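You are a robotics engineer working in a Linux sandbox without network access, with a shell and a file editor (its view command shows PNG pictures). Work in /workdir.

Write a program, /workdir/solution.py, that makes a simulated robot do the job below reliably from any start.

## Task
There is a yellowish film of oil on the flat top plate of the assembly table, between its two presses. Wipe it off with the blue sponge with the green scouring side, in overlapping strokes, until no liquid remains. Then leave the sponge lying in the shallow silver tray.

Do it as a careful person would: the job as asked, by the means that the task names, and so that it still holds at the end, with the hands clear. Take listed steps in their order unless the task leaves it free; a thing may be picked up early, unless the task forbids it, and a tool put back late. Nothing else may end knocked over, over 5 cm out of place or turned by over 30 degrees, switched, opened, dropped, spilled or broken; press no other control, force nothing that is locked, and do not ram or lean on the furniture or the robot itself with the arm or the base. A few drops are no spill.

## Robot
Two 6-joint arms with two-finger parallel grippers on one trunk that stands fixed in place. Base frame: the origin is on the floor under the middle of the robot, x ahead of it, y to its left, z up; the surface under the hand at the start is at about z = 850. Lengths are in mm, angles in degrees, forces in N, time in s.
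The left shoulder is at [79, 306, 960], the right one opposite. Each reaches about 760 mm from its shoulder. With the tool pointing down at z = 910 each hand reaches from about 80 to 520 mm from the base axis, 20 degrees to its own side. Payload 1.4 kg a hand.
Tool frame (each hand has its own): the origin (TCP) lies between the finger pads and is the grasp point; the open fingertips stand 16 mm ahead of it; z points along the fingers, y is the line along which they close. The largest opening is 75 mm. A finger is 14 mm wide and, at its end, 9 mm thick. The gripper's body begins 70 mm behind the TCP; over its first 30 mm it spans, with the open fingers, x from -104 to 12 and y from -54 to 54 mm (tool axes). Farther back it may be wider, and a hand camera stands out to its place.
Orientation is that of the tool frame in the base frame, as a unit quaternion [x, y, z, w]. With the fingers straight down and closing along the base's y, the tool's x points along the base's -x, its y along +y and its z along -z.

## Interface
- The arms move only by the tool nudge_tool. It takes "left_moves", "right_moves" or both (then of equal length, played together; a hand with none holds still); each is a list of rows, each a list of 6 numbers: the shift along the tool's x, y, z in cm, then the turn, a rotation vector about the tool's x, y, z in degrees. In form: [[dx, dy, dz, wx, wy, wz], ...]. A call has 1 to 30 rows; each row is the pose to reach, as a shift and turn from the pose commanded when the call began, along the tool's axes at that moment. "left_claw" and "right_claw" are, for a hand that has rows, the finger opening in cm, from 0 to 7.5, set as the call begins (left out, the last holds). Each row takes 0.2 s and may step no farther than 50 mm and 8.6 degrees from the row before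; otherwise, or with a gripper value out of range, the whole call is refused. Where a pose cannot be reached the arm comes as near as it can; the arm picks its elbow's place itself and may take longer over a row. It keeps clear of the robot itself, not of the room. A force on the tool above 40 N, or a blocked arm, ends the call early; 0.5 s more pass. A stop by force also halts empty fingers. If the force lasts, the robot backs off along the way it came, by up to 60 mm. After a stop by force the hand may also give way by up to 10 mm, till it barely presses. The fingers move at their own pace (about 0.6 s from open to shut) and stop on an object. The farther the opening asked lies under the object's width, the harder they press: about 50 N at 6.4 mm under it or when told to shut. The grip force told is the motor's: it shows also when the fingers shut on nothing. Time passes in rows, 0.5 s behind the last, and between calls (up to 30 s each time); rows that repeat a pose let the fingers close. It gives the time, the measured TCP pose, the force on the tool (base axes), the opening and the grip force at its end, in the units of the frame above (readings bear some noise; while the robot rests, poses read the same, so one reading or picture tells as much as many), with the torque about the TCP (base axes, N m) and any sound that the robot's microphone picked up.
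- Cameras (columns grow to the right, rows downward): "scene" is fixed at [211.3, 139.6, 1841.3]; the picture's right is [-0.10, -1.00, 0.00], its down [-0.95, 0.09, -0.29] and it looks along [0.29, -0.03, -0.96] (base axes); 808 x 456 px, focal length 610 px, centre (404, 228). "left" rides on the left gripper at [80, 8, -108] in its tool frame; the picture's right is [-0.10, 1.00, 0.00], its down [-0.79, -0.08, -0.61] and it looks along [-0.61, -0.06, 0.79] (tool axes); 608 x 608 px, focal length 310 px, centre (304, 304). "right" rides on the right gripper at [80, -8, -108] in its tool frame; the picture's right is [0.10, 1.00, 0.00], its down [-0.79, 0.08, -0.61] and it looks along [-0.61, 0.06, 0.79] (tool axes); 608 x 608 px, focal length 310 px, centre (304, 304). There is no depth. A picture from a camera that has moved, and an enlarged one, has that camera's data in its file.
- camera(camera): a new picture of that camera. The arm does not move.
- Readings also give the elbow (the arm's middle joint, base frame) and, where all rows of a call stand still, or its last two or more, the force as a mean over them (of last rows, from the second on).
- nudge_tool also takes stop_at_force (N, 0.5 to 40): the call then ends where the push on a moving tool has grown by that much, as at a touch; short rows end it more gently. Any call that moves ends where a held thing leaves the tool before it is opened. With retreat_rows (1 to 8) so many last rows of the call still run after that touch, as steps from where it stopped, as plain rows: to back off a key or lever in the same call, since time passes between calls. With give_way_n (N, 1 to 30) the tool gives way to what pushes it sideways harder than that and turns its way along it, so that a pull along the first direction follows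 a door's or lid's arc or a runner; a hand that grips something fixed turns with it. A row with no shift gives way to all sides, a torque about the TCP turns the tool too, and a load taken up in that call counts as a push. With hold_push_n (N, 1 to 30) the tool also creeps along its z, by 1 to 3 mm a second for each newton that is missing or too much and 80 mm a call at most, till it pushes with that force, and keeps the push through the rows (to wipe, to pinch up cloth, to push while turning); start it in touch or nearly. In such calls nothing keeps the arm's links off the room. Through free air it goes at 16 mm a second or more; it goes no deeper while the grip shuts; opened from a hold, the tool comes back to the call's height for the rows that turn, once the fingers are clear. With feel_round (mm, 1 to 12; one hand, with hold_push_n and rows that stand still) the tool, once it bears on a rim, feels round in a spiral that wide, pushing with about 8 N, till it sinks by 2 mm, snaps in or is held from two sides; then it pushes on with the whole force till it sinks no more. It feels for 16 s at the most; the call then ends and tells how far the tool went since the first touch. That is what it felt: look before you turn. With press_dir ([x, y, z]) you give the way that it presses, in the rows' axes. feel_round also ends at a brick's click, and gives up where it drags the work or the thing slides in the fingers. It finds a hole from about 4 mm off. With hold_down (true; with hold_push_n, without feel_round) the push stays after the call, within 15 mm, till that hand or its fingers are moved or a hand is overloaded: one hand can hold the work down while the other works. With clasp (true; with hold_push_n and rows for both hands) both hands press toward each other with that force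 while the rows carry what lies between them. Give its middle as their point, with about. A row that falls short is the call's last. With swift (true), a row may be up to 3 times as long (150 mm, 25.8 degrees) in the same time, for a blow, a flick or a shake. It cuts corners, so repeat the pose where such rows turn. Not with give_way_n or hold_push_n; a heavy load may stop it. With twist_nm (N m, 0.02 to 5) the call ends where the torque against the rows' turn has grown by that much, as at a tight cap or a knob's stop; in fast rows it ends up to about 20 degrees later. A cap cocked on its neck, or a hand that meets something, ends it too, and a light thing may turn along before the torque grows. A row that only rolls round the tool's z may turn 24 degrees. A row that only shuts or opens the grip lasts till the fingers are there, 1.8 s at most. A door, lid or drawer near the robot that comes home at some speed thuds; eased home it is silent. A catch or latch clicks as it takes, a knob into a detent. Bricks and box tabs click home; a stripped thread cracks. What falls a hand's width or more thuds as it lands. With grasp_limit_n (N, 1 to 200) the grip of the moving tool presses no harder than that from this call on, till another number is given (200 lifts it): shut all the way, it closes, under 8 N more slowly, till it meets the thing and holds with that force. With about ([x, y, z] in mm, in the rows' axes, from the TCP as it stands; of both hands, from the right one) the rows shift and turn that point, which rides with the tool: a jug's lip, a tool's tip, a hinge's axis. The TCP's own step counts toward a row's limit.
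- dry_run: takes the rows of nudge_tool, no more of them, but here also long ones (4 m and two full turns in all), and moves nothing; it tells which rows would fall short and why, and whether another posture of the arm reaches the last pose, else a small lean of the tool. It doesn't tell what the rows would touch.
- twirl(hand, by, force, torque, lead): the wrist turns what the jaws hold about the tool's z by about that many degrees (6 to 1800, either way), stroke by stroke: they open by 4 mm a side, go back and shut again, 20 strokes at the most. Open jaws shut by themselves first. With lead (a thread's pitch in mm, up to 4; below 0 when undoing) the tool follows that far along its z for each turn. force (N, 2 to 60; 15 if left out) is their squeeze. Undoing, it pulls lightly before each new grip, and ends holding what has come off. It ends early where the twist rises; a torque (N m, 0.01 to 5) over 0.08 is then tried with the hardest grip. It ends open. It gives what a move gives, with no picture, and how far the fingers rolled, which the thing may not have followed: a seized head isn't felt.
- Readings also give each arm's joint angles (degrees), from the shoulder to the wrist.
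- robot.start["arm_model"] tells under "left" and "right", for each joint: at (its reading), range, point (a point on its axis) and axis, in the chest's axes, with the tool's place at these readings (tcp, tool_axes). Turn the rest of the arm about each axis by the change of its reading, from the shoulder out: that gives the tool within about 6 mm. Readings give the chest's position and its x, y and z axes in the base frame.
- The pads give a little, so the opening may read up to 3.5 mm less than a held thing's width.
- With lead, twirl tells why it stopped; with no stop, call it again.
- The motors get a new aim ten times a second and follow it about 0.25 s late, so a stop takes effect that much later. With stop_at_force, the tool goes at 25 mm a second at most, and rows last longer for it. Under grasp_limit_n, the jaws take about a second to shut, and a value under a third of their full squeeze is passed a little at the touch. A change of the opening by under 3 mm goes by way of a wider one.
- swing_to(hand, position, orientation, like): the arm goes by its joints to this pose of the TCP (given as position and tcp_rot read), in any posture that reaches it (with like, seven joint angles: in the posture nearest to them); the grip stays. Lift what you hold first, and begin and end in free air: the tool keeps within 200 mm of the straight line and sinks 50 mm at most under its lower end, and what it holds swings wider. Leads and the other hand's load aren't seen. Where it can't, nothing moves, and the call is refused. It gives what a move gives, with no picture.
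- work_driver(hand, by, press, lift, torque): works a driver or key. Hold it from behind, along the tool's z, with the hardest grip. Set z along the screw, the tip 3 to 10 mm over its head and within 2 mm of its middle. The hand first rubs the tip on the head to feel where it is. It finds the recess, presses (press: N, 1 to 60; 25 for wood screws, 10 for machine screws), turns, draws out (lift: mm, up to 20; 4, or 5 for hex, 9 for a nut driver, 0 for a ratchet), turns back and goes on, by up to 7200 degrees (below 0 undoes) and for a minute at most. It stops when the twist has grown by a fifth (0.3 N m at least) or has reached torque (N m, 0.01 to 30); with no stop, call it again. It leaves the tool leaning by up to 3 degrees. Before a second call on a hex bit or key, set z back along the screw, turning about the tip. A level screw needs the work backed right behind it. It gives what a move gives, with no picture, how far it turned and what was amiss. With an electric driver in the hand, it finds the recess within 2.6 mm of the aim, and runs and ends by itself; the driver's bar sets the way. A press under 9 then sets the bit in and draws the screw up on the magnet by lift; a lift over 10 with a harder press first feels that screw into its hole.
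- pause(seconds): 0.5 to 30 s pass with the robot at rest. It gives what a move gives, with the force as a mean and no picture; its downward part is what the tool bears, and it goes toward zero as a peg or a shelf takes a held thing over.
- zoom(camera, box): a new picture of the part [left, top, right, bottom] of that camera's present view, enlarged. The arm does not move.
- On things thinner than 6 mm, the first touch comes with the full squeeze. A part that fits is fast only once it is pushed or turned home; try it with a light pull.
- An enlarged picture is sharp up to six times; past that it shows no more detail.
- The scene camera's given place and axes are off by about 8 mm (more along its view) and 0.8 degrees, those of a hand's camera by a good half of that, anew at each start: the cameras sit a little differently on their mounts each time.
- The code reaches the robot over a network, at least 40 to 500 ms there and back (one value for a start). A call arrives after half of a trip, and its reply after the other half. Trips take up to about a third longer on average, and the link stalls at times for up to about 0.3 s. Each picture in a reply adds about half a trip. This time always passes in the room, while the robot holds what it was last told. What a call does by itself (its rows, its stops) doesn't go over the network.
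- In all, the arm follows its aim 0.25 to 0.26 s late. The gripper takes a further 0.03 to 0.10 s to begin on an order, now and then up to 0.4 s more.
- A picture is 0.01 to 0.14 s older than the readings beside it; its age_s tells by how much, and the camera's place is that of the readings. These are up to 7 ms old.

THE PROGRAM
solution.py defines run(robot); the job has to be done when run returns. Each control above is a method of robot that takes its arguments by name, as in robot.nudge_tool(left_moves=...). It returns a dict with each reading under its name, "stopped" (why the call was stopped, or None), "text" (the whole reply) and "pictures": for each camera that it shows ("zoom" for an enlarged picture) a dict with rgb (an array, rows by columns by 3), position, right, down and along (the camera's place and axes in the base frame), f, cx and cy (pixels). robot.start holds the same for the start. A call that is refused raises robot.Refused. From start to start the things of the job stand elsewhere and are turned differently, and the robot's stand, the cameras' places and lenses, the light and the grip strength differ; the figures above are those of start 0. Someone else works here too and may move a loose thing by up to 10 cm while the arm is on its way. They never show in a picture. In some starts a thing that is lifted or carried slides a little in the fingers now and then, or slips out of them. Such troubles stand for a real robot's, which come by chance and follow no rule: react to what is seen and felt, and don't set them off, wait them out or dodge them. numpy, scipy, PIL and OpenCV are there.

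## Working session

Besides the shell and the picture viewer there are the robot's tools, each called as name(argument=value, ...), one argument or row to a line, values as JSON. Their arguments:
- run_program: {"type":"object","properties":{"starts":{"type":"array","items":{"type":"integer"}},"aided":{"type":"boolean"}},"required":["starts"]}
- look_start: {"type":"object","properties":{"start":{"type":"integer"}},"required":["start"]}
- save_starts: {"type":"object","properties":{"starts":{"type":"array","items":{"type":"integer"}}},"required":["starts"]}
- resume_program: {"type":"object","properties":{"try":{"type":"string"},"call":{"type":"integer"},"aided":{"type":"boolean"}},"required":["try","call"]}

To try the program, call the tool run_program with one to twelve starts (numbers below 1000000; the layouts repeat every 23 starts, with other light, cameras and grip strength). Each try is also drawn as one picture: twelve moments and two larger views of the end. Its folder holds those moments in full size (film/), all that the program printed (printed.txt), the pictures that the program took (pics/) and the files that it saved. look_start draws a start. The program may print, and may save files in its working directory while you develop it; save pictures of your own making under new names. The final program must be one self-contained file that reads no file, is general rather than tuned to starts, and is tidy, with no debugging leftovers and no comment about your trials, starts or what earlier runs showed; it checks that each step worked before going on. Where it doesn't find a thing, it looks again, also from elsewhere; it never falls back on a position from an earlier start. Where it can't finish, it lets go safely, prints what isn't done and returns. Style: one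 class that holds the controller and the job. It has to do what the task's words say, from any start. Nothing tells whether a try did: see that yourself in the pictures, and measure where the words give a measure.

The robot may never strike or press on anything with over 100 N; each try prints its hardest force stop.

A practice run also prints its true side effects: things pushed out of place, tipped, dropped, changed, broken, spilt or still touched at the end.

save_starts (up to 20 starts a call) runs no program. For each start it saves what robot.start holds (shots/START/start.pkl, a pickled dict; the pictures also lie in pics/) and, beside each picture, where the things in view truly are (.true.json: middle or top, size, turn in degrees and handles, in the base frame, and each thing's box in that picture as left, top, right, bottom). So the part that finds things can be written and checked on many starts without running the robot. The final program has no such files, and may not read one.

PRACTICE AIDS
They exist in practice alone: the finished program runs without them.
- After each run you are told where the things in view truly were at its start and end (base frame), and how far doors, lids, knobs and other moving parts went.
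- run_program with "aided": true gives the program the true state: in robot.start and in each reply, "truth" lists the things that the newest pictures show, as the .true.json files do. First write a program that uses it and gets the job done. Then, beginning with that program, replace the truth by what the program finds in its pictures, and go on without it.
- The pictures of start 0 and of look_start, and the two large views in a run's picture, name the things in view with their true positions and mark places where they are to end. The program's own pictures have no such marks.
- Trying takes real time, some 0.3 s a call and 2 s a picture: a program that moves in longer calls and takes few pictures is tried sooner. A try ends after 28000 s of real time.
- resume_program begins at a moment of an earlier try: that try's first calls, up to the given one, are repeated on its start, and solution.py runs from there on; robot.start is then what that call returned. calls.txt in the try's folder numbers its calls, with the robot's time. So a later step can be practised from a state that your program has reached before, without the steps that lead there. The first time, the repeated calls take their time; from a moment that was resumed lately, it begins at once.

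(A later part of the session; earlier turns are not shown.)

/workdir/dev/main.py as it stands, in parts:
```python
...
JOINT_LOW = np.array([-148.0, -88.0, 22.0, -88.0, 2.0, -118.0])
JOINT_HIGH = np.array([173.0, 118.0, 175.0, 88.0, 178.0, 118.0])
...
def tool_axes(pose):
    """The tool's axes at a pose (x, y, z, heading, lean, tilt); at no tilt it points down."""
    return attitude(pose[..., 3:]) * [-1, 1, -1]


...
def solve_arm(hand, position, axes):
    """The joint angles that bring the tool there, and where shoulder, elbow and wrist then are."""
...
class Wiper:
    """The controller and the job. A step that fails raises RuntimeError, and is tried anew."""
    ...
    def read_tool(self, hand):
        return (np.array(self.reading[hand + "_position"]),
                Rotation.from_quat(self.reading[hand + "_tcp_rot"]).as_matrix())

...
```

```bash
cd /workdir/dev; sed -n 1,330p parts/d_cls.py
```

```text
class Wiper:
    """The controller and the job. A step that fails raises RuntimeError, and is tried anew."""

    def __init__(self, robot):
        self.robot, self.reading = robot, robot.start
        self.random = np.random.default_rng(0)
        self.scene, self.scene_error = robot.start["pictures"]["scene"], 0.0
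        self.command = {hand: self.read_tool(hand) for hand in HANDS}
        self.sag = {hand: np.zeros(6) for hand in HANDS}
        self.lag = {hand: JOINT_LAG.copy() for hand in HANDS}
        self.last_way = {hand: np.zeros(6) for hand in HANDS}
        self.shift = {hand: np.zeros(3) for hand in HANDS}
        self.twist = {hand: np.eye(3) for hand in HANDS}
        self.jaws = {hand: JAWS_OPEN for hand in HANDS}
        self.camera_place = {hand: self.calibrate_camera(hand) for hand in HANDS}
        self.registered, self.parked = set(), set()
        self.table = self.tray = self.sponge = None
        self.grip = None  # the held sponge's middle and axes in the tool's frame
        self.oil = np.empty((0, 2))
        self.clean = False

    # ------------------------------------------------------------ arm control

    def read_tool(self, hand):
        return (np.array(self.reading[hand + "_position"]),
                Rotation.from_quat(self.reading[hand + "_tcp_rot"]).as_matrix())

    def read_joints(self, hand):
        return solve_arm(hand, *self.read_tool(hand))[0]

    def pose(self, hand):
        position, axes = self.read_tool(hand)
        return tool_pose(position + self.shift[hand], axes @ self.twist[hand])

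    def joints_for(self, hand, poses):
        axes = tool_axes(poses) @ self.twist[hand].T
        return solve_arm(hand, poses[..., :3] - self.shift[hand], axes)[0]

    def send(self, hand, joints, jaws=None):
        """Commands a list of joint angles, as rows of tool poses."""
        joints = np.vstack([solve_arm(hand, *self.command[hand])[0],
                            np.clip(joints, JOINT_LOW - 2, JOINT_HIGH)])
        positions, axes = place_tool(hand, joints)
        splits = 1 + np.maximum(np.linalg.norm(np.diff(positions, axis=0), axis=1) // 40,
                                np.abs(np.diff(joints, axis=0)).sum(1) // 8).astype(int)
        joints = np.vstack([np.linspace(start, end, count + 1)[1:]
                            for start, end, count in zip(joints, joints[1:], splits)])
        options = {}
        if jaws is not None:
            self.jaws[hand], options = jaws, {hand + "_claw": jaws / 10}
        self.parked.discard(hand)
        for part in np.array_split(joints, 1 + len(joints) // 29):
            positions, axes = place_tool(hand, np.vstack([part, part[-1]]))
            origin, frame = self.command[hand]
            rows = np.hstack([(positions - origin) @ frame / 10,
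                              Rotation.from_matrix(frame.T @ axes).as_rotvec(degrees=True)])
            self.reading = self.robot.nudge_tool(**{hand + "_moves": rows.tolist()}, **options)
            self.command[hand], options = (positions[-1], axes[-1]), {}
            if self.reading["stopped"]:
                self.command[hand] = self.read_tool(hand)
                raise RuntimeError(f"the {hand} arm was stopped: {self.reading['stopped']}")

    def follow(self, hand, poses, step, press=(0.0, 0.0), jaws=None):
        """Moves along straight lines through poses, leading each soft joint by its friction and
        by what it yields to a downward press (N, at the beginning and at the end)."""
        poses = np.vstack([self.pose(hand), poses])
        legs = np.diff(poses, axis=0)
        counts = np.maximum(np.linalg.norm(legs[:, :3], axis=1) / step,
                            np.linalg.norm(legs[:, 3:], axis=1) / (step / 4))
        counts = np.maximum(np.ceil(counts), 1 + np.ceil(np.ptp(press))).astype(int)
        path = np.vstack([poses[0]] + [np.linspace(start, end, count + 1)[1:]
                                       for start, end, count in zip(poses, poses[1:], counts)])
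        joints = self.joints_for(hand, path)
        way, turning_point, leads = self.last_way[hand], joints[0], []
        for angles in joints[1:]:
            moves = np.abs(angles - turning_point) > 0.1
            way = np.where(moves, np.sign(angles - turning_point), way)
            turning_point = np.where(moves, angles, turning_point)
            leads.append(self.sag[hand] + way * self.lag[hand])
        self.last_way[hand], joints = way, joints[1:]
        heights = place_tool(hand, joints)[0][:, 2]
        levers = np.stack([place_tool(hand, joints + change)[0][:, 2] - heights
                           for change in np.eye(6)], -1) * 180 / np.pi
        forces = np.linspace(*press, len(joints) + 1)[1:, None]
        self.send(hand, joints + leads - forces * levers / JOINT_STIFFNESS, jaws)

    def settle(self, hand, pose, tolerance):
        """Corrects the arm, in free air, until it reads the pose; learns its sag and friction."""
        goal = np.clip(self.joints_for(hand, pose), JOINT_LOW, JOINT_HIGH - JOINT_LAG)
        for attempt in range(6):
            way, angles = self.last_way[hand], self.read_joints(hand)
            aim = solve_arm(hand, *self.command[hand])[0]
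            surprise = np.clip(aim - angles - self.sag[hand] - way * self.lag[hand], -1, 1)
            self.sag[hand] = np.clip(self.sag[hand] + surprise / 2, -2, 2)
            self.lag[hand] = np.clip(self.lag[hand] + way * surprise / 2, 0, 3 * JOINT_LAG)
            miss = np.linalg.norm(place_tool(hand, goal)[0] - self.read_tool(hand)[0])
            if attempt == 5 or (miss < tolerance and np.abs(goal - angles).max() < tolerance / 2):
                break
            off = np.abs(goal - angles) > tolerance * np.array([1, 1, 1, 2, 2, 4]) / 20
            way = self.last_way[hand] = np.where(off, np.sign(goal - angles), way)
            self.send(hand, [np.where(off, goal + self.sag[hand] + way * self.lag[hand], aim)])
        if miss > tolerance + 10:
            raise RuntimeError(f"the {hand} hand did not get where it was sent")

    def go(self, hand, pose, step, tolerance, jaws=None):
        self.follow(hand, pose, step, jaws=jaws)
        self.settle(hand, pose, tolerance)

    def set_jaws(self, hand, jaws):
        self.send(hand, [solve_arm(hand, *self.command[hand])[0]] * 3, jaws)

    # ------------------------------------------------------------ planning

    def minimise(self, cost, low, high, count=400, rounds=8):
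        """The cheapest point between two bounds and its cost, by a narrowing random search."""
        low, high = np.array(low, float), np.array(high, float)
        points = np.vstack([(low + high) / 2, self.random.uniform(low, high, (4 * count, len(low)))])
        for level in range(rounds):
            costs = cost(points)
            best = points[np.argsort(costs)[:count // 12]]
            noise = self.random.normal(0, 0.14 * 0.65 ** level, (count, len(low))) * (high - low)
            points = np.vstack([best, np.clip(self.random.choice(best, count) + noise, low, high)])
        return best[0], costs.min()

    def balls(self, hand, poses, jaws):
        shift = self.shift[hand]
        centres, radii = arm_balls(hand, poses[..., :3] - shift, tool_axes(poses), jaws)
        return centres + shift, radii

    def room(self, hand, poses, jaws, height=None, grip=None):
        """The least room that poses leave: to the presses, the table, the other arm and the
        joints' limits. With a height, all of the hand and its load has to stay that far up."""
        centres, radii = self.balls(hand, poses, jaws)
        first = 2 if height is None else 0
        if grip is not None and height is not None:
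            corners = rectangle(SPONGE[:2], 50)[0]
            corners = np.c_[corners, np.full(len(corners), -SPONGE_REST)] @ grip[1].T + grip[0]
            load = carry_points(poses[..., :3], tool_axes(poses), corners)
            centres, radii = np.concatenate([centres, load], -2), np.append(radii, 0 * corners[:, 0])
        local = into_frame(self.table, centres)
        rooms = [box_distance(local, FIXTURES) - radii]
        above = np.hypot(shortfall(local[..., 0], 0), local[..., 2] - TABLE_Z)
        above = np.where(local[..., 2] > TABLE_Z, above, local[..., 2] - TABLE_Z) - radii
        rooms.append(above[..., first:] + (0 if height is None else ROOMY - height))
        if self.tray is not None:
            tray = [(-TRAY_RIM[0], TRAY_RIM[0], -TRAY_RIM[1], TRAY_RIM[1], TABLE_Z, TRAY_RIM_Z)]
            body = slice(2 * len(FINGER_BALLS), 2 * len(FINGER_BALLS) + 2)
            rooms.append(box_distance(into_frame(self.tray, centres[..., body, :]), tray)
                         - radii[body] + TIGHT)
        rooms.append(SIDE[hand] * centres[..., 1] + PARK[1] - 110 - radii
                     + shortfall(PARK[0] + 170, centres[..., 0]) * 2)
        joints = self.joints_for(hand, poses)
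        rooms.append(TIGHT + 4 * np.minimum(joints - JOINT_LOW - 1, JOINT_HIGH - 1 - joints))
        return np.min([room.min(-1) for room in rooms], 0)

    def travel(self, hand, goal, tolerance=4.0, jaws=None):
        """Goes to a pose round the presses; a held sponge stays low and over the table."""
        start, holding = self.pose(hand), self.grip is not None
        height = CARRY_HEIGHT if holding else FREE_HEIGHT
        wanted = ROOMY if hand in self.registered else 2 * ROOMY
        spread = np.array([110, 110, 20, 35, 12, 12] if holding else [150, 150, 70, 45, 15, 25])
        parts, widest = np.linspace(0, 1, 9)[1:, None], max(abs(start[1]), PARK[1]) + 25

        def corners(detours):
            ends = np.zeros((len(detours), 1, 6))
            poses = np.linspace(start, goal, 4) + np.hstack([ends, detours.reshape(-1, 2, 6), ends])
            poses[:, 1:3, :2] = np.clip(poses[:, 1:3, :2], (PARK[0] - 15, -widest), (np.inf, widest))
            return poses

        def cost(detours):
            poses = corners(detours)
            legs = np.diff(poses, axis=1)
            lengths = np.linalg.norm(legs * [1, 1, 1, 3, 3, 3], axis=-1)
            samples = poses[:, :-1, None] + parts * legs[:, :, None]
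            room = self.room(hand, samples, self.jaws[hand], height + ROOMY - wanted, self.grip)
            trouble = (shortfall(room, wanted) / 5) ** 2
            if holding:
                trouble += (shortfall(into_frame(self.table, samples[..., :2])[..., 0], 15) / 5) ** 2
            return dot(lengths, 1 + trouble.mean(-1))

        detour = np.zeros(12)
        if cost(detour[None])[0] > 1.3 * np.linalg.norm((goal - start) * [1, 1, 1, 3, 3, 3]):
            detour = self.minimise(cost, -np.tile(spread, 2), np.tile(spread, 2), 72, 10)[0]
        self.follow(hand, corners(detour[None])[0, 1:], STEADY if holding else FAST, jaws=jaws)
        self.settle(hand, goal, tolerance)

    def park(self, hand):
        """Takes an empty hand off the table and out of the scene camera's view of it."""
        if hand in self.parked:
            return
        goal = PARK * [1, SIDE[hand], 1, SIDE[hand], 1, 1]
        goal[:3] += self.shift[hand]
        self.travel(hand, goal, 15.0)
        position, axes = self.command[hand]
        self.reading = self.robot.swing_to(
            hand=hand, position=position.tolist(),
            orientation=Rotation.from_matrix(axes).as_quat().tolist())
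        self.parked.add(hand)

    def sponge_z(self, sponge):
        in_tray = tray_gap(self.tray, sponge) < -2
        return SPONGE_REST + np.where(in_tray, TRAY_FLOOR_Z, TABLE_Z)

    def grasp_room(self, hand, sponges):
        """The room for grasping sponges (x, y, heading) along their heading."""
        z = self.sponge_z(sponges)
        poses = np.stack([beside(sponges, z, offset) for offset in (GRIP, HOVER)], -2)
        return self.room(hand, poses, JAWS_OPEN).min(-1)

    def free_floor(self, sponges):
        """How far sponges (x, y, yaw) lie from the presses' feet, the tray and the table's edge."""
        outline = into_frame(self.table, from_frame(sponges[..., None, :], sponge_outline()))
        feet = FIXTURES[FIXTURES[:, 4] == TABLE_Z, :4]
        return np.min([box_distance(outline, feet).min(-1), outline[..., 0].min(-1) + 10,
                       tray_gap(self.tray, sponges)], 0)

    def plan_place(self, hand, grip):
        """The tool's poses over the tray and for letting go, and what they cost."""
        visible = self.visible(self.scene_camera(), ())

        def plan(points):
            lying = np.c_[from_frame(self.tray, points[:, :2]), points[:, 2]]
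            axes = attitude(points[:, 2:])
            lowest = np.abs(axes[:, 2, :2]) @ (SPONGE[:2] - 3)
            middle = np.c_[lying[:, :2], TRAY_FLOOR_Z + lowest] + SPONGE_REST * axes[..., 2]
            tool = axes @ grip[1].T
            down = tool_pose(middle - tool @ grip[0], tool)
            over = down + np.append(UP * (TABLE_Z + CARRY_HEIGHT - TRAY_FLOOR_Z), (0, 0, 0))
            return lying, np.stack([over, down], 1)

        def cost(points):
            lying, poses = plan(points)
            margin, room = tray_margin(self.tray, lying), self.room(hand, poses, JAWS_RELEASE).min(1)
            top = from_frame(lying[:, None], np.c_[sponge_outline()[::5], [TRAY_RIM_Z + 16] * 4])
            hidden = 1 - self.look_up(visible, project(self.scene_camera(), top)).mean(1)
            return (0.3 * shortfall(margin, 22) + shortfall(margin, 11) + 2 * shortfall(margin, 4)
                    + 0.3 * shortfall(room, ROOMY) + shortfall(room, 14) + 4 * shortfall(room, TIGHT)
                    + 0.25 * np.linalg.norm(points[:, 3:], axis=1) + 5 * hidden)

        limits = np.array([75, 30, 90, 22, 15])
        best, price = self.minimise(cost, -limits, limits, 600, 10)
        return plan(best[None])[1][0], price

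    def plan_drag(self, hand, goal_cost):
        """Where to press on the sponge's top, where to draw it to, and what that costs."""
        z, parts = self.sponge_z(self.sponge), np.linspace(0, 1, 4)[:, None]

        def plan(points):
            sponges = self.sponge + parts * points[:, None, :3]
            pressed = np.concatenate([from_frame(sponges, points[:, None, 3:5]),
                                      points[:, None, 5:] + sponges[..., 2:] - self.sponge[2]], -1)
            hover = beside(pressed[:, :1], z, HOVER)
            return sponges, np.concatenate([hover, beside(pressed, z, UP * PRESS_HEIGHT)], 1)

        def cost(points):
            sponges, poses = plan(points)
            room = self.room(hand, poses, JAWS_PRESS).min(1)
            tips = points[:, None, 3:5] + turn([(6, 20), (6, -20)], points[:, 5:] - self.sponge[2])
            on_top = (SPONGE[:2] - np.abs(tips)).min((1, 2))
            return (0.5 * shortfall(room, 1.3 * ROOMY) + 3 * shortfall(room, 14)
                    + 2 * shortfall(on_top, 10) + 0.08 * np.linalg.norm(points[:, 3:5], axis=1)
                    + 0.03 * np.linalg.norm(points[:, :3] * [1, 1, 2], axis=1) + goal_cost(sponges))

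        limits = np.array([170, 170, 75, 34, 20, 110])
        best, price = self.minimise(cost, -limits, limits, 360, 10)
        return plan(best[None])[1][0], price

    def plan_strokes(self, hand):
        """A zigzag of overlapping sideways strokes over all oil seen, as poses of the tool."""
        middle, best = (self.oil.min(0) + self.oil.max(0)) / 2, (np.inf, None)
        shares = np.linspace(1, 0, 21)
        for heading in np.arange(-60.0, 61.0, 5.0):
            spread = turn(self.oil - middle, -heading)
            low, high = spread.min(0) - (-10, 48), spread.max(0) + (-10, 48)
            lanes = np.linspace(low[0], high[0], max(3, 1 + int(np.ceil((high[0] - low[0]) / 24))))
            ends = np.array([(lane, side) for index, lane in enumerate(lanes)
                             for side in (low[1], high[1])[::1 - 2 * (index % 2)]])
            places = middle + turn(ends[:, None] * shares[:, None], heading)
            sponges = np.dstack([places, np.full(places.shape[:2], heading)])
            poses = self.holding_poses(sponges, 0.0)
            room = self.room(hand, poses, JAWS_HOLD)
            trouble = (shortfall(self.free_floor(sponges), 7) + shortfall(room, 15)
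                       + 0.05 * shortfall(room, ROOMY) + 12 * (1 - shares))
            price = trouble.min(1).sum() + 0.03 * abs(heading - self.pose(hand)[3])
            if price < best[0]:
                best = (price, poses[np.arange(len(ends)), trouble.argmin(1)])
        return best[1]

    def holding_poses(self, sponges, height):
        """The tool's poses that hold the sponge level at (x, y, heading), this far up."""
        tool = attitude(sponges[..., 2:] * [1, 0, 0]) @ self.grip[1].T
        middle = np.concatenate([sponges[..., :2], 0 * sponges[..., 2:]], -1)
        return tool_pose(middle + UP * (TABLE_Z + SPONGE_REST + height) - tool @ self.grip[0], tool)

    # ------------------------------------------------------------ looking

    def in_tool_frame(self, hand, picture):
        position, axes = self.read_tool(hand)
        return {**picture, "position": (picture["position"] - position) @ axes,
                **{name: picture[name] @ axes for name in ("right", "down", "along")}}

    def calibrate_camera(self, hand):
        """The hand camera's place on the tool, from where it sees the open fingertips."""
        picture = self.in_tool_frame(hand, self.robot.start["pictures"][hand])
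        pixels, strength = find_fingertips(picture, hand)
        lines = [sight_line(picture, pixel) for pixel in pixels]
        across = [np.eye(3) - np.outer(line, line) for line in lines]
        tips = [FINGERTIP * [1, side * SIDE[hand], 1] for side in (1, -1)]
        place = np.linalg.solve(sum(across), sum(a @ tip for a, tip in zip(across, tips)))
        trusted = strength > 0.3 and np.linalg.norm(place - picture["position"]) < 16
        return place if trusted else picture["position"]

    def hand_picture(self, hand):
        """A new picture of a hand's camera, with the camera's data in the tool's frame."""
        picture = self.robot.camera(camera=hand)["pictures"][hand]
        return {**self.in_tool_frame(hand, picture), "position": self.camera_place[hand]}

    def scene_camera(self):
        return moved_along(self.scene, self.scene_error)

    def visible(self, picture, hands):
        """The part of a picture in which neither presses nor these arms hide the table."""
        mask = np.ones(picture["rgb"].shape[:2], np.float32)
        for box in FIXTURES if self.table is not None else ():
            corners = np.stack(np.meshgrid(*box.reshape(3, 2)), -1).reshape(8, 3)
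            corners = from_frame(self.table, corners)
            if ((corners - picture["position"]) @ picture["along"]).min() > 50:
                hull = cv2.convexHull(project(picture, corners).astype(np.int32))
```

```bash
cd /workdir/dev; sed -n '331,$p' parts/d_cls.py
```

```text
                cv2.fillConvexPoly(mask, hull, 0)
        for hand in hands:
            centres, radii = self.balls(hand, self.pose(hand), self.jaws[hand])
            depths = (centres - picture["position"]) @ picture["along"]
            for pixel, radius, depth in zip(project(picture, centres), radii + 14, depths):
                cv2.circle(mask, pixel.astype(int).tolist(), int(radius * picture["f"] / depth), 0, -1)
        return mask

    @staticmethod
    def look_up(mask, pixels):
        return ndimage.map_coordinates(mask, [pixels[..., 1], pixels[..., 0]], order=0)

    def scene_picture(self, centre=None, radius=0.0):
        """A new picture of the scene camera; enlarged, if a place on the table is given."""
        if centre is None:
            picture = self.robot.camera(camera="scene")["pictures"]["scene"]
        else:
            point, size = np.append(centre[:2], TABLE_Z), np.array(self.scene["rgb"].shape[1::-1])
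            half = radius * self.scene["f"] / ((point - self.scene["position"]) @ self.scene["along"])
            half = np.minimum(half * size / size[1], size / 2)
            middle = np.clip(project(self.scene_camera(), point), half, size - half)
            box = np.round(np.append(middle - half, middle + half)).astype(int).tolist()
            picture = self.robot.zoom(camera="scene", box=box)["pictures"]["zoom"]
        picture = moved_along(picture, self.scene_error)
        return {**picture, "seen": self.visible(picture, HANDS)}

    def views(self):
        """Pictures in which to look for a thing: the scene camera's, then a hand's from above."""
        yield self.scene_picture()
        yield self.scene_picture(from_frame(self.table, (250, 0)), 300)
        if self.grip is not None:
            return
        for x, y, heading in ((10, -20, 0), (10, 20, 45), (170, -10, 10)):
            place = from_frame(self.table, (x, y, TABLE_Z + 130))
            self.travel("right", np.append(place, (heading, 0, 12)))
            picture, pose = self.hand_picture("right"), self.pose("right")
            axes, seen = tool_axes(pose), np.ones(picture["rgb"].shape[:2], np.float32)
            seen[int(picture["cy"]) - 45:] = 0
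            self.park("right")
            yield {**picture, **{name: axes @ picture[name] for name in ("right", "down", "along")},
                   "position": pose[:3] + axes @ picture["position"], "seen": seen}

    def locate_table(self):
        for _ in range(2):
            self.scene_error = 0.0
            picture = self.scene_picture()
            table, score, distance = find_table({**picture, "seen": 0 * picture["seen"] + 1})
            if score > 0.24:
                self.table, self.scene_error = table, distance
                return
        raise RuntimeError("the table was not found")

    def locate_tray(self):
        for picture in self.views():
            tray, score = find_tray(picture, from_frame(self.table, (290, 0)), 260)
            if score > 0.33:
                self.tray = refine_tray(self.scene_picture(tray, 150), tray)
                return
        raise RuntimeError("the tray was not found")

    def locate_sponge(self):
        """Finds the sponge, and tells whether it still lies where it was last seen."""
        for picture in self.views():
            sponge, share = find_sponge(picture, from_frame(self.table, (270, 0)), 330, 3,
                                        np.arange(0, 180, 6.0), TABLE_Z + SPONGE_REST)
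            if share > 0.15:
                break
        else:
            raise RuntimeError("the sponge was not found")
        closer, share = find_sponge(self.scene_picture(sponge, 85), sponge, 14, 1,
                                    sponge[2] + np.arange(-12, 12.1, 1), self.sponge_z(sponge))
        before, self.sponge = self.sponge, closer if share > 0.15 else sponge
        return before is not None and same_place(self.sponge, before)

    def oil_in(self, picture, least, smallest):
        """Patches of oil between the presses, as lists of points; and the table that is in view."""
        cells = grid(from_frame(self.table, (200, 0)), 220, 2)
        local = into_frame(self.table, cells)
        sponge = np.any(sponge_colours(picture["rgb"]), 0)
        covered = (top_view(picture, picture["seen"] * ~sponge, cells, TABLE_Z) < 0.99)
        bare = (~ndimage.binary_dilation(covered, iterations=4) & (local[..., 0] > 6)
                & (np.abs(local[..., 1]) < 200)
                & (np.abs(into_frame(self.tray, cells)) > TRAY_RIM + 10).any(-1))
        if not bare.any():
            return [], cells[bare]
        oil, yellow = find_oil(picture, cells, bare, least)
        labels, count = ndimage.label(oil)
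        patches = [labels == label for label in range(1, count + 1)]
        patches = sorted((patch for patch in patches if 4 * patch.sum() >= smallest),
                         key=lambda patch: -yellow[patch].sum())
        return [cells[patch] for patch in patches], cells[bare]

    def locate_oil(self):
        for picture in self.views():
            patches, _ = self.oil_in(picture, 0.06, 500)
            if patches:
                self.oil = np.vstack([self.oil, patches[0]])
                return

    def sight(self, hand):
        """The shift and twist of a hand's readings that its view of the lying sponge gives."""
        pose, (position, axes) = self.pose(hand), self.read_tool(hand)
        middle = np.append(self.sponge[:2], self.sponge_z(self.sponge))
        lying, tool = attitude([self.sponge[2], 0, 0]), tool_axes(pose)
        seen = fit_sponge(self.hand_picture(hand), (middle - pose[:3]) @ tool, tool.T @ lying)
        if seen is None:
            raise RuntimeError(f"the {hand} hand does not see the sponge where it lay")
        if tray_gap(self.tray, self.sponge) > 0:
            tool = lying @ seen[1].T
        return middle - tool @ seen[0] - position, axes.T @ tool

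    def register(self, hand):
        """Ties a hand's readings to the scene, by a look at the sponge from a safe distance."""
        z = self.sponge_z(self.sponge)

        def poses(points):
            return beside(self.sponge, z, points[..., :3], points[..., 3] - self.sponge[2])

        def cost(points):
            room = self.room(hand, poses(points), JAWS_OPEN)
            return shortfall(room, 2 * ROOMY) + 0.05 * np.linalg.norm(points[:, :3] - HOVER, axis=1)

        best = self.minimise(cost, (-170, -50, 70, -100), (-40, 50, 95, 100), 200, 6)[0]
        self.travel(hand, poses(best), jaws=JAWS_OPEN)
        shift, twist = self.sight(hand)
        self.park(hand)
        if not self.locate_sponge():
            raise RuntimeError("the sponge has been moved")
        if np.linalg.norm(shift) > 60 or Rotation.from_matrix(twist).magnitude() > np.radians(14):
            raise RuntimeError("the cameras disagree about the sponge")
        self.shift[hand], self.twist[hand] = shift, twist
        self.registered.add(hand)
        for other in set(HANDS) - self.registered:
            self.shift[other] = shift * (1, 1, 0)

    def align(self, hand):
        """Sharpens the registration by a close look, unless the sponge has been moved."""
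        shift, twist = self.sight(hand)
        turned = np.degrees(Rotation.from_matrix(twist.T @ self.twist[hand]).magnitude())
        if np.linalg.norm(shift - self.shift[hand]) > 16 or turned > 9:
            self.registered.discard(hand)
            raise RuntimeError("the sponge is not where it lay")
        self.shift[hand], self.twist[hand] = shift, twist

    def check_grip(self, hand):
        """Measures how the sponge sits between the fingers."""
        seen = fit_sponge(self.hand_picture(hand), *self.grip)
        if seen is None or self.reading[hand + "_grip_force"] < 0.8:
            raise RuntimeError("the sponge is not between the fingers")
        self.grip = seen
        middle, axes = self.planned_grip()
        turned = np.degrees(Rotation.from_matrix(axes.T @ seen[1]).magnitude())
        if np.linalg.norm(seen[0] - middle) > 16 or turned > 14:
            raise RuntimeError("the sponge has slid in the fingers")

    # ------------------------------------------------------------ the job

    @staticmethod
    def planned_grip():
        axes = tool_axes(beside((0, 0, 0), 0, GRIP)).T
        return -axes @ GRIP, axes

    def drag(self, goal_cost):
        """Draws the lying sponge to a better place, with the fingertips on its top."""
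        plans = {hand: self.plan_drag(hand, goal_cost) for hand in HANDS}
        hand = min(HANDS, key=lambda hand: plans[hand][1] - 4 * (hand in self.registered))
        if hand not in self.registered:
            self.register(hand)
            plans[hand] = self.plan_drag(hand, goal_cost)
        poses = plans[hand][0]
        if self.room(hand, poses, JAWS_PRESS).min() < TIGHT / 2:
            raise RuntimeError("the sponge is out of reach")
        lift = np.append(UP, (0, 0, 0))
        self.travel(hand, poses[0], jaws=JAWS_PRESS)
        self.align(hand)
        self.go(hand, poses[1] + 14 * lift, STEADY, 2.5)
        self.follow(hand, poses[1], SLOW)
        self.follow(hand, poses[1], SLOW, (0, DRAG_FORCE))
        self.follow(hand, poses[2:], SLOW, (DRAG_FORCE, DRAG_FORCE))
        self.follow(hand, poses[-1], SLOW, (DRAG_FORCE, 0))
        self.follow(hand, poses[-1] + 30 * lift, SLOW)

    def drag_within_reach(self, hand):
        def goal_cost(sponges):
            ends = sponges[:, -1]
            room = np.maximum(self.grasp_room(hand, ends), self.grasp_room(hand, ends + (0, 0, 180)))
            floor = self.free_floor(sponges)
            oil = self.oil[::8]
            to_oil = box_distance(into_frame(ends[:, None], np.tile(oil, (len(ends), 1, 1))),
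                                  [np.stack([-SPONGE[:2], SPONGE[:2]], -1).ravel()])
            return (shortfall(room, 1.6 * ROOMY) + shortfall(floor[:, -1], 20)
                    + shortfall(floor.min(1), np.minimum(floor[:, 0], 8))
                    + 0.3 * shortfall(to_oil.min(1, initial=50), 10))

        self.drag(goal_cost)

    def drag_into_tray(self):
        def goal_cost(sponges):
            margin = tray_margin(self.tray, sponges[:, -1])
            return 0.5 * shortfall(margin, 18) + 2 * shortfall(margin, 9)

        self.drag(goal_cost)

    def pick(self, hand, sponge):
        z = self.sponge_z(sponge)
        self.travel(hand, beside(sponge, z, HOVER), jaws=JAWS_OPEN)
        self.align(hand)
        self.go(hand, beside(sponge, z, POISED), STEADY, 1.5)
        self.align(hand)
        self.settle(hand, beside(sponge, z, POISED), 1.5)
        self.go(hand, beside(sponge, z, GRIP), SLOW, 2.5)
        self.set_jaws(hand, JAWS_HOLD)
        self.grip = self.planned_grip()
        self.lift(hand)

    def lift(self, hand, press=0.0):
        pose = self.pose(hand)
        if press:
            self.follow(hand, pose, SLOW, (press, 0))
        self.go(hand, pose + np.append(UP * CARRY_HEIGHT, (0, 0, 0)), SLOW, 5.0)
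        self.check_grip(hand)

    def stroke(self, hand):
        """Wipes over the oil in a zigzag, and back the same way."""
        poses, up = self.plan_strokes(hand), np.append(UP, (0, 0, 0))
        self.travel(hand, poses[0] + CARRY_HEIGHT * up)
        self.follow(hand, poses[0], SLOW)
        self.follow(hand, poses[0], SLOW, (0, WIPE_FORCE))
        poses += np.clip(self.pose(hand)[2] - poses[0, 2], -8, 4) * up
        self.follow(hand, np.vstack([poses[1:], poses[-2::-1]]), STEADY, (WIPE_FORCE, WIPE_FORCE))
        self.lift(hand, WIPE_FORCE)

    def step_aside(self, hand, targets):
        """Takes the held sponge to where neither it nor the arm hides these points of the table."""
        camera, here = self.scene_camera(), self.pose(hand)
        pixels = project(camera, np.c_[targets, np.full(len(targets), TABLE_Z)])

        def sponges(points):
            return np.c_[from_frame(self.table, points[:, :2]), points[:, 2]]

        def cost(points):
            poses = self.holding_poses(sponges(points), CARRY_HEIGHT)
            centres, radii = self.balls(hand, poses, JAWS_HOLD)
            sponge = carry_points(poses[:, :3], tool_axes(poses), self.grip[0][None])
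            centres, radii = np.hstack([centres, sponge]), np.append(radii, 50)
            scale = camera["f"] / ((centres - camera["position"]) @ camera["along"])
            apart = np.linalg.norm(project(camera, centres)[:, :, None] - pixels, axis=-1)
            clear = (apart / scale[..., None] - radii[:, None]).min(1)
            return (0.5 * shortfall(clear, 35).mean(1) + shortfall(self.free_floor(sponges(points)), 10)
                    + shortfall(self.room(hand, poses, JAWS_HOLD), ROOMY)
                    + 0.01 * np.linalg.norm((poses - here) * [1, 1, 1, 3, 3, 3], axis=1))

        best = self.minimise(cost, (35, -190, -90), (300, 190, 90), 200, 7)[0]
        self.travel(hand, self.holding_poses(sponges(best[None])[0], CARRY_HEIGHT))

    def oil_left(self):
        """Looks closely at the wiped place: the oil still there, and the share of it in view."""
        middle = self.oil.mean(0)
        patches, bare = self.oil_in(self.scene_picture(middle, 130), 0.035, 24)
        left = [patch for patch in patches if np.linalg.norm(patch.mean(0) - middle) < 95]
        in_view = cKDTree(np.vstack([bare, (0, 0)])).query(self.oil)[0] < 3
        return left, in_view.mean()

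    def wipe(self, hand):
        if not len(self.oil):
            self.step_aside(hand, self.sponge[None, :2])
            self.locate_oil()
        if not len(self.oil):
            raise RuntimeError("no oil was found")
        for _ in range(4):
            self.stroke(hand)
            self.step_aside(hand, self.oil[::max(1, len(self.oil) // 25)])
            left, _ = self.oil_left()
            if not left:
                self.clean = True
                return
            self.oil = np.vstack([self.oil] + left)
        raise RuntimeError("oil is still left")

    def place(self, hand):
        for _ in range(4):
            self.check_grip(hand)
            self.locate_tray()
            (over, down), _ = self.plan_place(hand, self.grip)
            if self.room(hand, down, JAWS_RELEASE) < 0:
                raise RuntimeError("the tray is out of this hand's reach")
            grip = self.grip
            self.travel(hand, over, 2.5)
            self.check_grip(hand)
            if np.linalg.norm(self.grip[0] - grip[0]) < 4:
                break
        self.follow(hand, down, SLOW)
        self.let_go(hand)

    def let_go(self, hand):
        """Opens the fingers, with the sponge set down first, and lifts them clear of it."""
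        pose = self.pose(hand)
        if self.grip is not None and self.reading[hand + "_grip_force"] > 0.8:
            axes = tool_axes(pose)
            bottom = (pose[:3] + (sponge_slab(-SPONGE_REST) @ self.grip[1].T + self.grip[0]) @ axes.T)
            pose[2] -= np.clip(bottom[:, 2].min() - TRAY_FLOOR_Z, 0, CARRY_HEIGHT + 10)
            self.follow(hand, pose, SLOW)
        self.grip = None
        if self.jaws[hand] == JAWS_HOLD:
            self.set_jaws(hand, JAWS_RELEASE)
        rise = TABLE_Z + SPONGE_REST + HOVER[2] - pose[2]
        if rise > 10:
            self.follow(hand, pose + np.append(turn((-0.3 * rise, 0, rise), pose[3]), (0, 0, 0)), SLOW)

    def withdraw(self):
        for hand in sorted(set(HANDS) - self.parked, key=HANDS.index):
            self.let_go(hand)
            self.park(hand)

    def advance(self):
        """Looks at the table, and does the next part of the job; True once nothing is left."""
        self.locate_tray()
        self.locate_sponge()
        if not len(self.oil):
            self.locate_oil()
        if self.clean and tray_gap(self.tray, self.sponge) < -10:
            if tray_margin(self.tray, self.sponge) > 2:
                return True
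            self.drag_into_tray()
            return False
        prices = {hand: self.plan_place(hand, self.planned_grip())[1] for hand in HANDS}
        hand = min(HANDS, key=lambda hand: prices[hand] - 5 * (hand == "right"))
        ways = self.sponge + [(0, 0, 0), (0, 0, 180)]
        if self.grasp_room(hand, ways).max() < 18:
            self.drag_within_reach(hand)
        elif hand not in self.registered:
            self.register(hand)
        else:
            self.pick(hand, ways[self.grasp_room(hand, ways).argmax()])
            if not self.clean:
                self.wipe(hand)
            self.place(hand)
        return False

    def run(self):
        self.locate_table()
        for _ in range(14):
            try:
                self.withdraw()
                if self.advance():
                    print("The oil is wiped off and the sponge lies in the tray.")
                    return
            except (RuntimeError, self.robot.Refused) as setback:
                print(f"Trying anew: {setback}.")
        self.withdraw()
        print("Not done.")


def run(robot):
    Wiper(robot).run()
```

```bash
cd /workdir; ls runs; for r in runs/013_start1 runs/013_start4 runs/013_start20; do echo == $r; grep -n -i -E "meet|!!|Trying|park" $r/printed.txt | head -14; done; cat dev/t2.py; cat dev/geo.py; cat dev/v2.py; cat dev/mont.py
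```

```text
003_start0
005_start4
006_start0
007_start0
008_start0
009_start12
010_start14
010_start16
010_start2
010_start22
010_start3
010_start8
011_start0
012_start0
013_start1
013_start10
013_start14
013_start17
013_start2
013_start20
013_start3
013_start4
== runs/013_start1
4:   !! ["right hand out of reach, approached as far as the arm can: row 4 (row 4: the arm would meet the robot's body; short by 3.0 mm and 1.0 degrees)"]
6:Trying anew: the right hand did not get where it was sent.
8:   !! ["right hand out of reach, approached as far as the arm can: row 7 (row 7: the arm would meet the robot's body; short by 3.0 mm and 1.0 degrees)"]
9:   !! ["right hand out of reach, approached as far as the arm can: row 1 (row 1: the arm would meet the robot's body; short by 9.0 mm and 1.0 degrees)"]
11:Trying anew: the right hand did not get where it was sent.
13:   !! ["right hand out of reach, approached as far as the arm can: row 11 (row 11: the arm would meet the robot's body; short by 5.0 mm and 1.0 degrees)"]
15:Trying anew: the right hand did not get where it was sent.
16:   !! ["right hand out of reach, approached as far as the arm can: row 1 (row 1: the arm would meet the robot's body; short by 5.0 mm and 1.0 degrees)"]
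19:   !! ["right hand out of reach, approached as far as the arm can: row 1 (row 1: the arm would meet the robot's body; short by 6.0 mm and 1.0 degrees)"]
21:Trying anew: the right hand did not get where it was sent.
24:Trying anew: the right hand did not get where it was sent.
27:Trying anew: the right hand did not get where it was sent.
30:Trying anew: the right hand did not get where it was sent.
33:Trying anew: the right hand did not get where it was sent.
== runs/013_start4
6: 25.0 park r 
11: 38.3 park l 
17:   !! ["right hand out of reach, approached as far as the arm can: row 19 (row 19: the arm would meet the robot's body; short by 5.0 mm and 3.0 degrees)"]
18:Trying anew: the right arm was stopped: stopped in row 26 (right hand): the force on the tool passed its limit at 40 N (the readings are from after the stop); the commanded pose is now the measured one.
20:   !! ["right hand out of reach, approached as far as the arm can: row 1 (row 1: the arm would meet the robot's body; short by 4.0 mm and 1.0 degrees)"]
22:Trying anew: the right hand did not get where it was sent.
24:   !! ["right hand out of reach, approached as far as the arm can: row 2 (row 2: the arm would meet the robot's body; short by 3.0 mm and 2.0 degrees)"]
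26:Trying anew: the right hand did not get where it was sent.
29:Trying anew: the right hand did not get where it was sent.
32:Trying anew: the right hand did not get where it was sent.
35:Trying anew: the right hand did not get where it was sent.
38:Trying anew: the right hand did not get where it was sent.
41:Trying anew: the right hand did not get where it was sent.
44:Trying anew: the right hand did not get where it was sent.
== runs/013_start20
6: 15.8 park r 
10: 27.9 park l 
21: 78.6   park r 
36:   !! ["right hand out of reach, approached as far as the arm can: row 4 (row 4: the arm would meet the robot's body; short by 3.0 mm and 2.0 degrees)"]
38:Trying anew: the right hand did not get where it was sent.
40:   !! ["right hand out of reach, approached as far as the arm can: row 3 (row 3: the arm would meet the robot's body; short by 11.0 mm and 4.0 degrees)"]
42:Trying anew: the right hand did not get where it was sent.
45:Trying anew: the right hand did not get where it was sent.
48:Trying anew: the right hand did not get where it was sent.
51:Trying anew: the right hand did not get where it was sent.
54:Trying anew: the right hand did not get where it was sent.
57:Trying anew: the right hand did not get where it was sent.
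59:   !! ['right hand out of reach, approached as far as the arm can: row 19 (row 19: joint 4 at its end (1 is at the shoulder); short by 4.0 mm and 0.0 degrees)']
61:Trying anew: the right hand did not get where it was sent.
import geo,time,sys; from main import *
np.set_printoptions(precision=0,suppress=True,linewidth=190)
class Fake:
    Refused=ValueError
    def __init__(s,n): s.start=geo.load(n)
def setup(n):
    w=Wiper(Fake(n)); o=geo.off(n)[:2]; w.table=np.r_[o+[350,-40],0.]; w.tray=np.array(geo.TRAY[n%23]); c,y=geo.sponge_of(geo.truth(n)); w.sponge=np.r_[c[:2],y]
    g=grid(o+[468,-35],36,4).reshape(-1,2); w.oil=g[np.linalg.norm(g-g.mean(0),axis=1)<38]
    return w
if __name__=='__main__':
  for n in range(23):
    w=setup(n); t=time.time(); g=w.planned_grip(); P={h:w.plan_place(h,g) for h in HANDS}; h=min(HANDS,key=lambda h:P[h][1]-5*(h=='right')); d=P[h][0][1]
    A=tool_axes(d); mid=d[:3]+A@g[0]; S=A@g[1]; ang=angles_of(S); ly=np.r_[(mid-16*S[:,2])[:2],ang[0]]
    ways=w.sponge+[(0,0,0),(0,0,180)]; gr=w.grasp_room(h,ways).max(); line=''
    if gr<18:
        def drag(goal_cost):
            global line
            pl={k:w.plan_drag(k,goal_cost) for k in HANDS}; k=min(HANDS,key=lambda k:pl[k][1]); p=pl[k][0]
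            line='drag %s %.0f room %.0f from %s by %s'%(k[0],pl[k][1],w.room(k,p,36).min(),p[1,[0,1,3]],(p[-1]-p[1])[[0,1,3]])
        w.drag=drag; w.drag_within_reach(h)
    w.grip=g; st=w.plan_strokes(h)
    print('%2d %s price %3.0f/%3.0f margin %2.0f room %s ang %s | grasp %3.0f %s | strokes head %.0f n %d len %s room %.0f | %.1fs'%(n,h[0],P['right'][1],P['left'][1],tray_margin(w.tray,ly),w.room(h,P[h][0],72),ang,gr,line,st[0,3],len(st),np.linalg.norm(np.diff(st[:,:2],axis=0),axis=1)[::2],w.room(h,st,55).min(),time.time()-t))
import numpy as np, cv2, pickle, json
def proj(p,P):
    d=np.asarray(P,float)-p['position']
    z=d@p['along']
    return np.stack([p['cx']+p['f']*(d@p['right'])/z,p['cy']+p['f']*(d@p['down'])/z],-1)
def back(p,uv,z):
    uv=np.asarray(uv,float)
    r=p['along']+((uv[...,0:1]-p['cx'])*p['right']+(uv[...,1:2]-p['cy'])*p['down'])/p['f']
    return p['position']+r*((z-p['position'][2])/r[...,2:3])
def ortho(p,z,x0=250,x1=950,y0=-550,y1=400,res=1.5):
    xs=np.arange(x1,x0,-res); ys=np.arange(y1,y0,-res)
    X,Y=np.meshgrid(xs,ys,indexing='ij')
    uv=proj(p,np.stack([X,Y,np.full_like(X,z)],-1)).astype(np.float32)
    return cv2.remap(p['rgb'],uv[...,0]-.5,uv[...,1]-.5,cv2.INTER_LINEAR)
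def load(s):
    return pickle.load(open(f'/workdir/shots/{s}/start.pkl','rb'))
def truth(s):
    return json.load(open(f'/workdir/shots/{s}/pics/000_scene.true.json'))['things']
OFF={0:(0,0),1:(-50,0),2:(0,-150),3:(0,50),4:(-50,0),5:(-50,-100),6:(0,-50),7:(50,0),8:(-50,-100),9:(-50,0),10:(50,0),11:(100,-50),12:(0,0),13:(-50,0),14:(50,50),15:(0,-50),16:(0,50),17:(0,-50),18:(50,-50),19:(0,0),20:(-50,100),21:(0,-50),22:(50,50)}
def off(s): return np.array([*OFF[s%23],0.])
from PIL import Image
def pic(path):
    path=path.replace('.png','')
    p=json.load(open(path+'.json'))
    for k in('position','right','down','along'): p[k]=np.array(p[k])
    p['rgb']=np.array(Image.open(path+'.png').convert('RGB'))
    return p
TRAY={0: (650.0, -79.0, 88.0), 1: (658.0, -46.0, -131.0), 2: (768.0, -217.0, 97.0), 3: (597.0, -77.0, 89.0), 4: (666.0, -73.0, -86.0), 5: (716.0, -63.0, 8.0), 6: (716.0, -147.0, -87.0), 7: (651.0, -141.0, -86.0), 8: (726.0, -138.0, -64.0), 9: (624.0, -132.0, 97.0), 10: (701.0, -157.0, -128.0), 11: (759.0, -186.0, -109.0), 12: (676.0, -123.0, 37.0), 13: (675.0, -93.0, -122.0), 14: (721.0, 137.0, 9.0), 15: (696.0, 27.0, -105.0), 16: (712.0, 22.0, 151.0), 17: (701.0, 45.0, 147.0), 18: (748.0, -134.0, -162.0), 19: (654.0, -48.0, -47.0), 20: (678.0, 0.0, 172.0), 21: (759.0, -167.0, -59.0), 22: (707.0, 74.0, -103.0)}
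def sponge_of(t):
    t=[x for x in t if x['name']=='sponge'][0]
    C=np.array(t['corners']); e=[C[(i+1)%4]-C[i] for i in range(4)]; L=[np.hypot(*v[:2]) for v in e]; v=e[int(np.argmax(L))]
    return np.array(t['centre']),np.degrees(np.arctan2(v[1],v[0]))%180
import sys,glob,pickle; from main import *; from mont import mont
def enh(rgb):
    f=np.log(cv2.GaussianBlur(rgb.astype(np.float32),(0,0),1.2)+10); y=f@[.3,.7,-1]; g=f.mean(2)
    a=np.clip(128+(y-cv2.GaussianBlur(y,(0,0),40))*2500,0,255); b=np.clip(128+(g-cv2.GaussianBlur(g,(0,0),12))*3000,0,255)
    return [np.dstack([x]*3).astype(np.uint8) for x in(a,b)]
def logs(pat):
    for f in sorted(glob.glob(f'/workdir/runs/{pat}*/log.pkl')): yield f.split('/')[3],pickle.load(open(f,'rb'))
if __name__=='__main__':
    ims=[];lab=[]
    for pat in sys.argv[1:]:
      for name,log in logs(pat):
        for tag,c,st,p,t in log:
            if tag=='oil_left':
                cells=grid(st['oil'].mean(0),110,.75); v=top_view(p,p['rgb'],cells,850)[::-1,::-1].astype(np.uint8)
                ims+=[v.copy()]+enh(v); lab+=[name,'','']
    mont(ims,6,lab).save('a.png')
import sys, pickle, numpy as np
from PIL import Image, ImageDraw
def mont(ims, cols, labels=None):
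    h=max(i.shape[0] for i in ims); w=max(i.shape[1] for i in ims)
    rows=(len(ims)+cols-1)//cols
    M=Image.new('RGB',(w*cols,h*rows))
    d=ImageDraw.Draw(M)
    for k,i in enumerate(ims):
        M.paste(Image.fromarray(i),((k%cols)*w,(k//cols)*h))
        if labels: d.text(((k%cols)*w+4,(k//cols)*h+4),str(labels[k]),fill=(255,0,0))
    return M
if __name__=='__main__':
    cam=sys.argv[1]; out=sys.argv[2]; ss=[int(a) for a in sys.argv[3:]]
    ims=[pickle.load(open(f'shots/{s}/start.pkl','rb'))['pictures'][cam]['rgb'] for s in ss]
    mont(ims,2 if cam=='scene' else 3,ss).save(out)
```

View /workdir/start0/pics/000_scene.png

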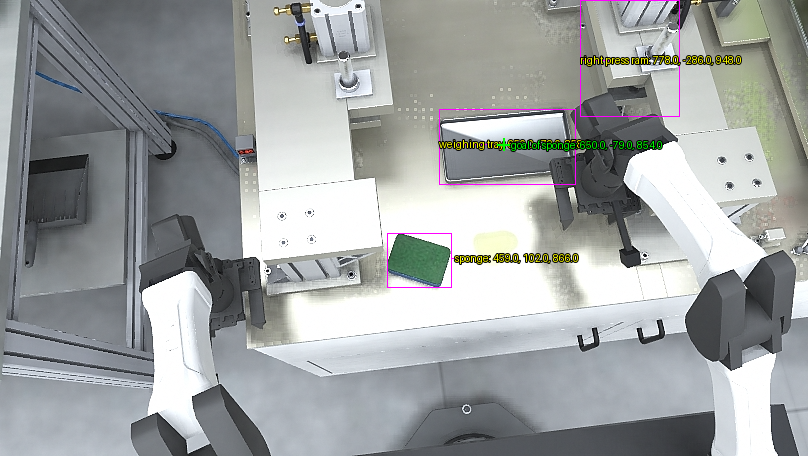

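```bash
cd /workdir/dev; cat > probe.py <<'EOF'

import pickle
def run(robot):
    w=Wiper(robot); rng=np.random.default_rng(1); out=[]
    hand='right'
    o,F=w.read_tool(hand)
    while len(out)<900:
        p=rng.uniform([120,-460,870,-50,-20,-15],[400,80,1130,100,20,55])
        A=tool_axes(p); q=solve_arm(hand,p[:3],A)[0]
        if (q<JOINT_LOW+2).any() or (q>JOINT_HIGH-2).any(): continue
        row=np.r_[(p[:3]-o)@F/10,Rotation.from_matrix(F.T@A).as_rotvec(degrees=True)]
        try: r=robot.dry_run(right_moves=[row.tolist()])
        except robot.Refused as e: print(e); continue
        out.append((p,r['text']))
    for p,t in out[:6]: print(p.round(),t[:400])
    pickle.dump(out,open('probe.pkl','wb'))
EOF
cat main.py probe.py > ../solution.py
```

```text
(no output)
```

run_program(
  starts=[0],
  aided=true,
)

```text
start 0: the program ran to its end; ended at 333 s after 900 calls; force stops 0; side effects: sponge was laid on the spill, not wiped over it; picture: runs/014_start0/film.png
truly, at the start (base frame, mm): sponge middle [459.0, 102.0, 866.0]; weighing tray top [650.0, -79.0, 854.0], turned 88.0 degrees; weighing tray middle [650.0, -79.0, 858.0], turned 88.0 degrees; right press ram middle [778.0, -286.0, 948.0], slid to 0.0 (shut 0.0, open 50.0)
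truly, at the end (base frame, mm): sponge middle [459.0, 102.0, 866.0]; weighing tray top [650.0, -79.0, 854.0], turned 88.0 degrees; weighing tray middle [650.0, -79.0, 858.0], turned 88.0 degrees; right press ram middle [778.0, -286.0, 948.0], slid to 0.0 (shut 0.0, open 50.0)
truly, parts that move: right press ram slides from 0 (shut) to 50 (open) mm: 0 at the start, 0 to 0 on the way, 0 at the end
[263.  53. 907.  92.  -8.  15.] every row is in reach
[ 352. -239. 1013.  -46.   10.   23.] every row is in reach
[212. -34. 949.  18. -15.  13.] every row is in reach
[ 1.770e+02 -3.180e+02  1.065e+03 -8.000e+00 -1.000e+00  5.400e+01] every row is in reach
[ 389.  -69. 1011.   -8.  -14.   53.] every row is in reach
[ 286. -320. 1088.   26.    0.   38.] every row is in reach
```

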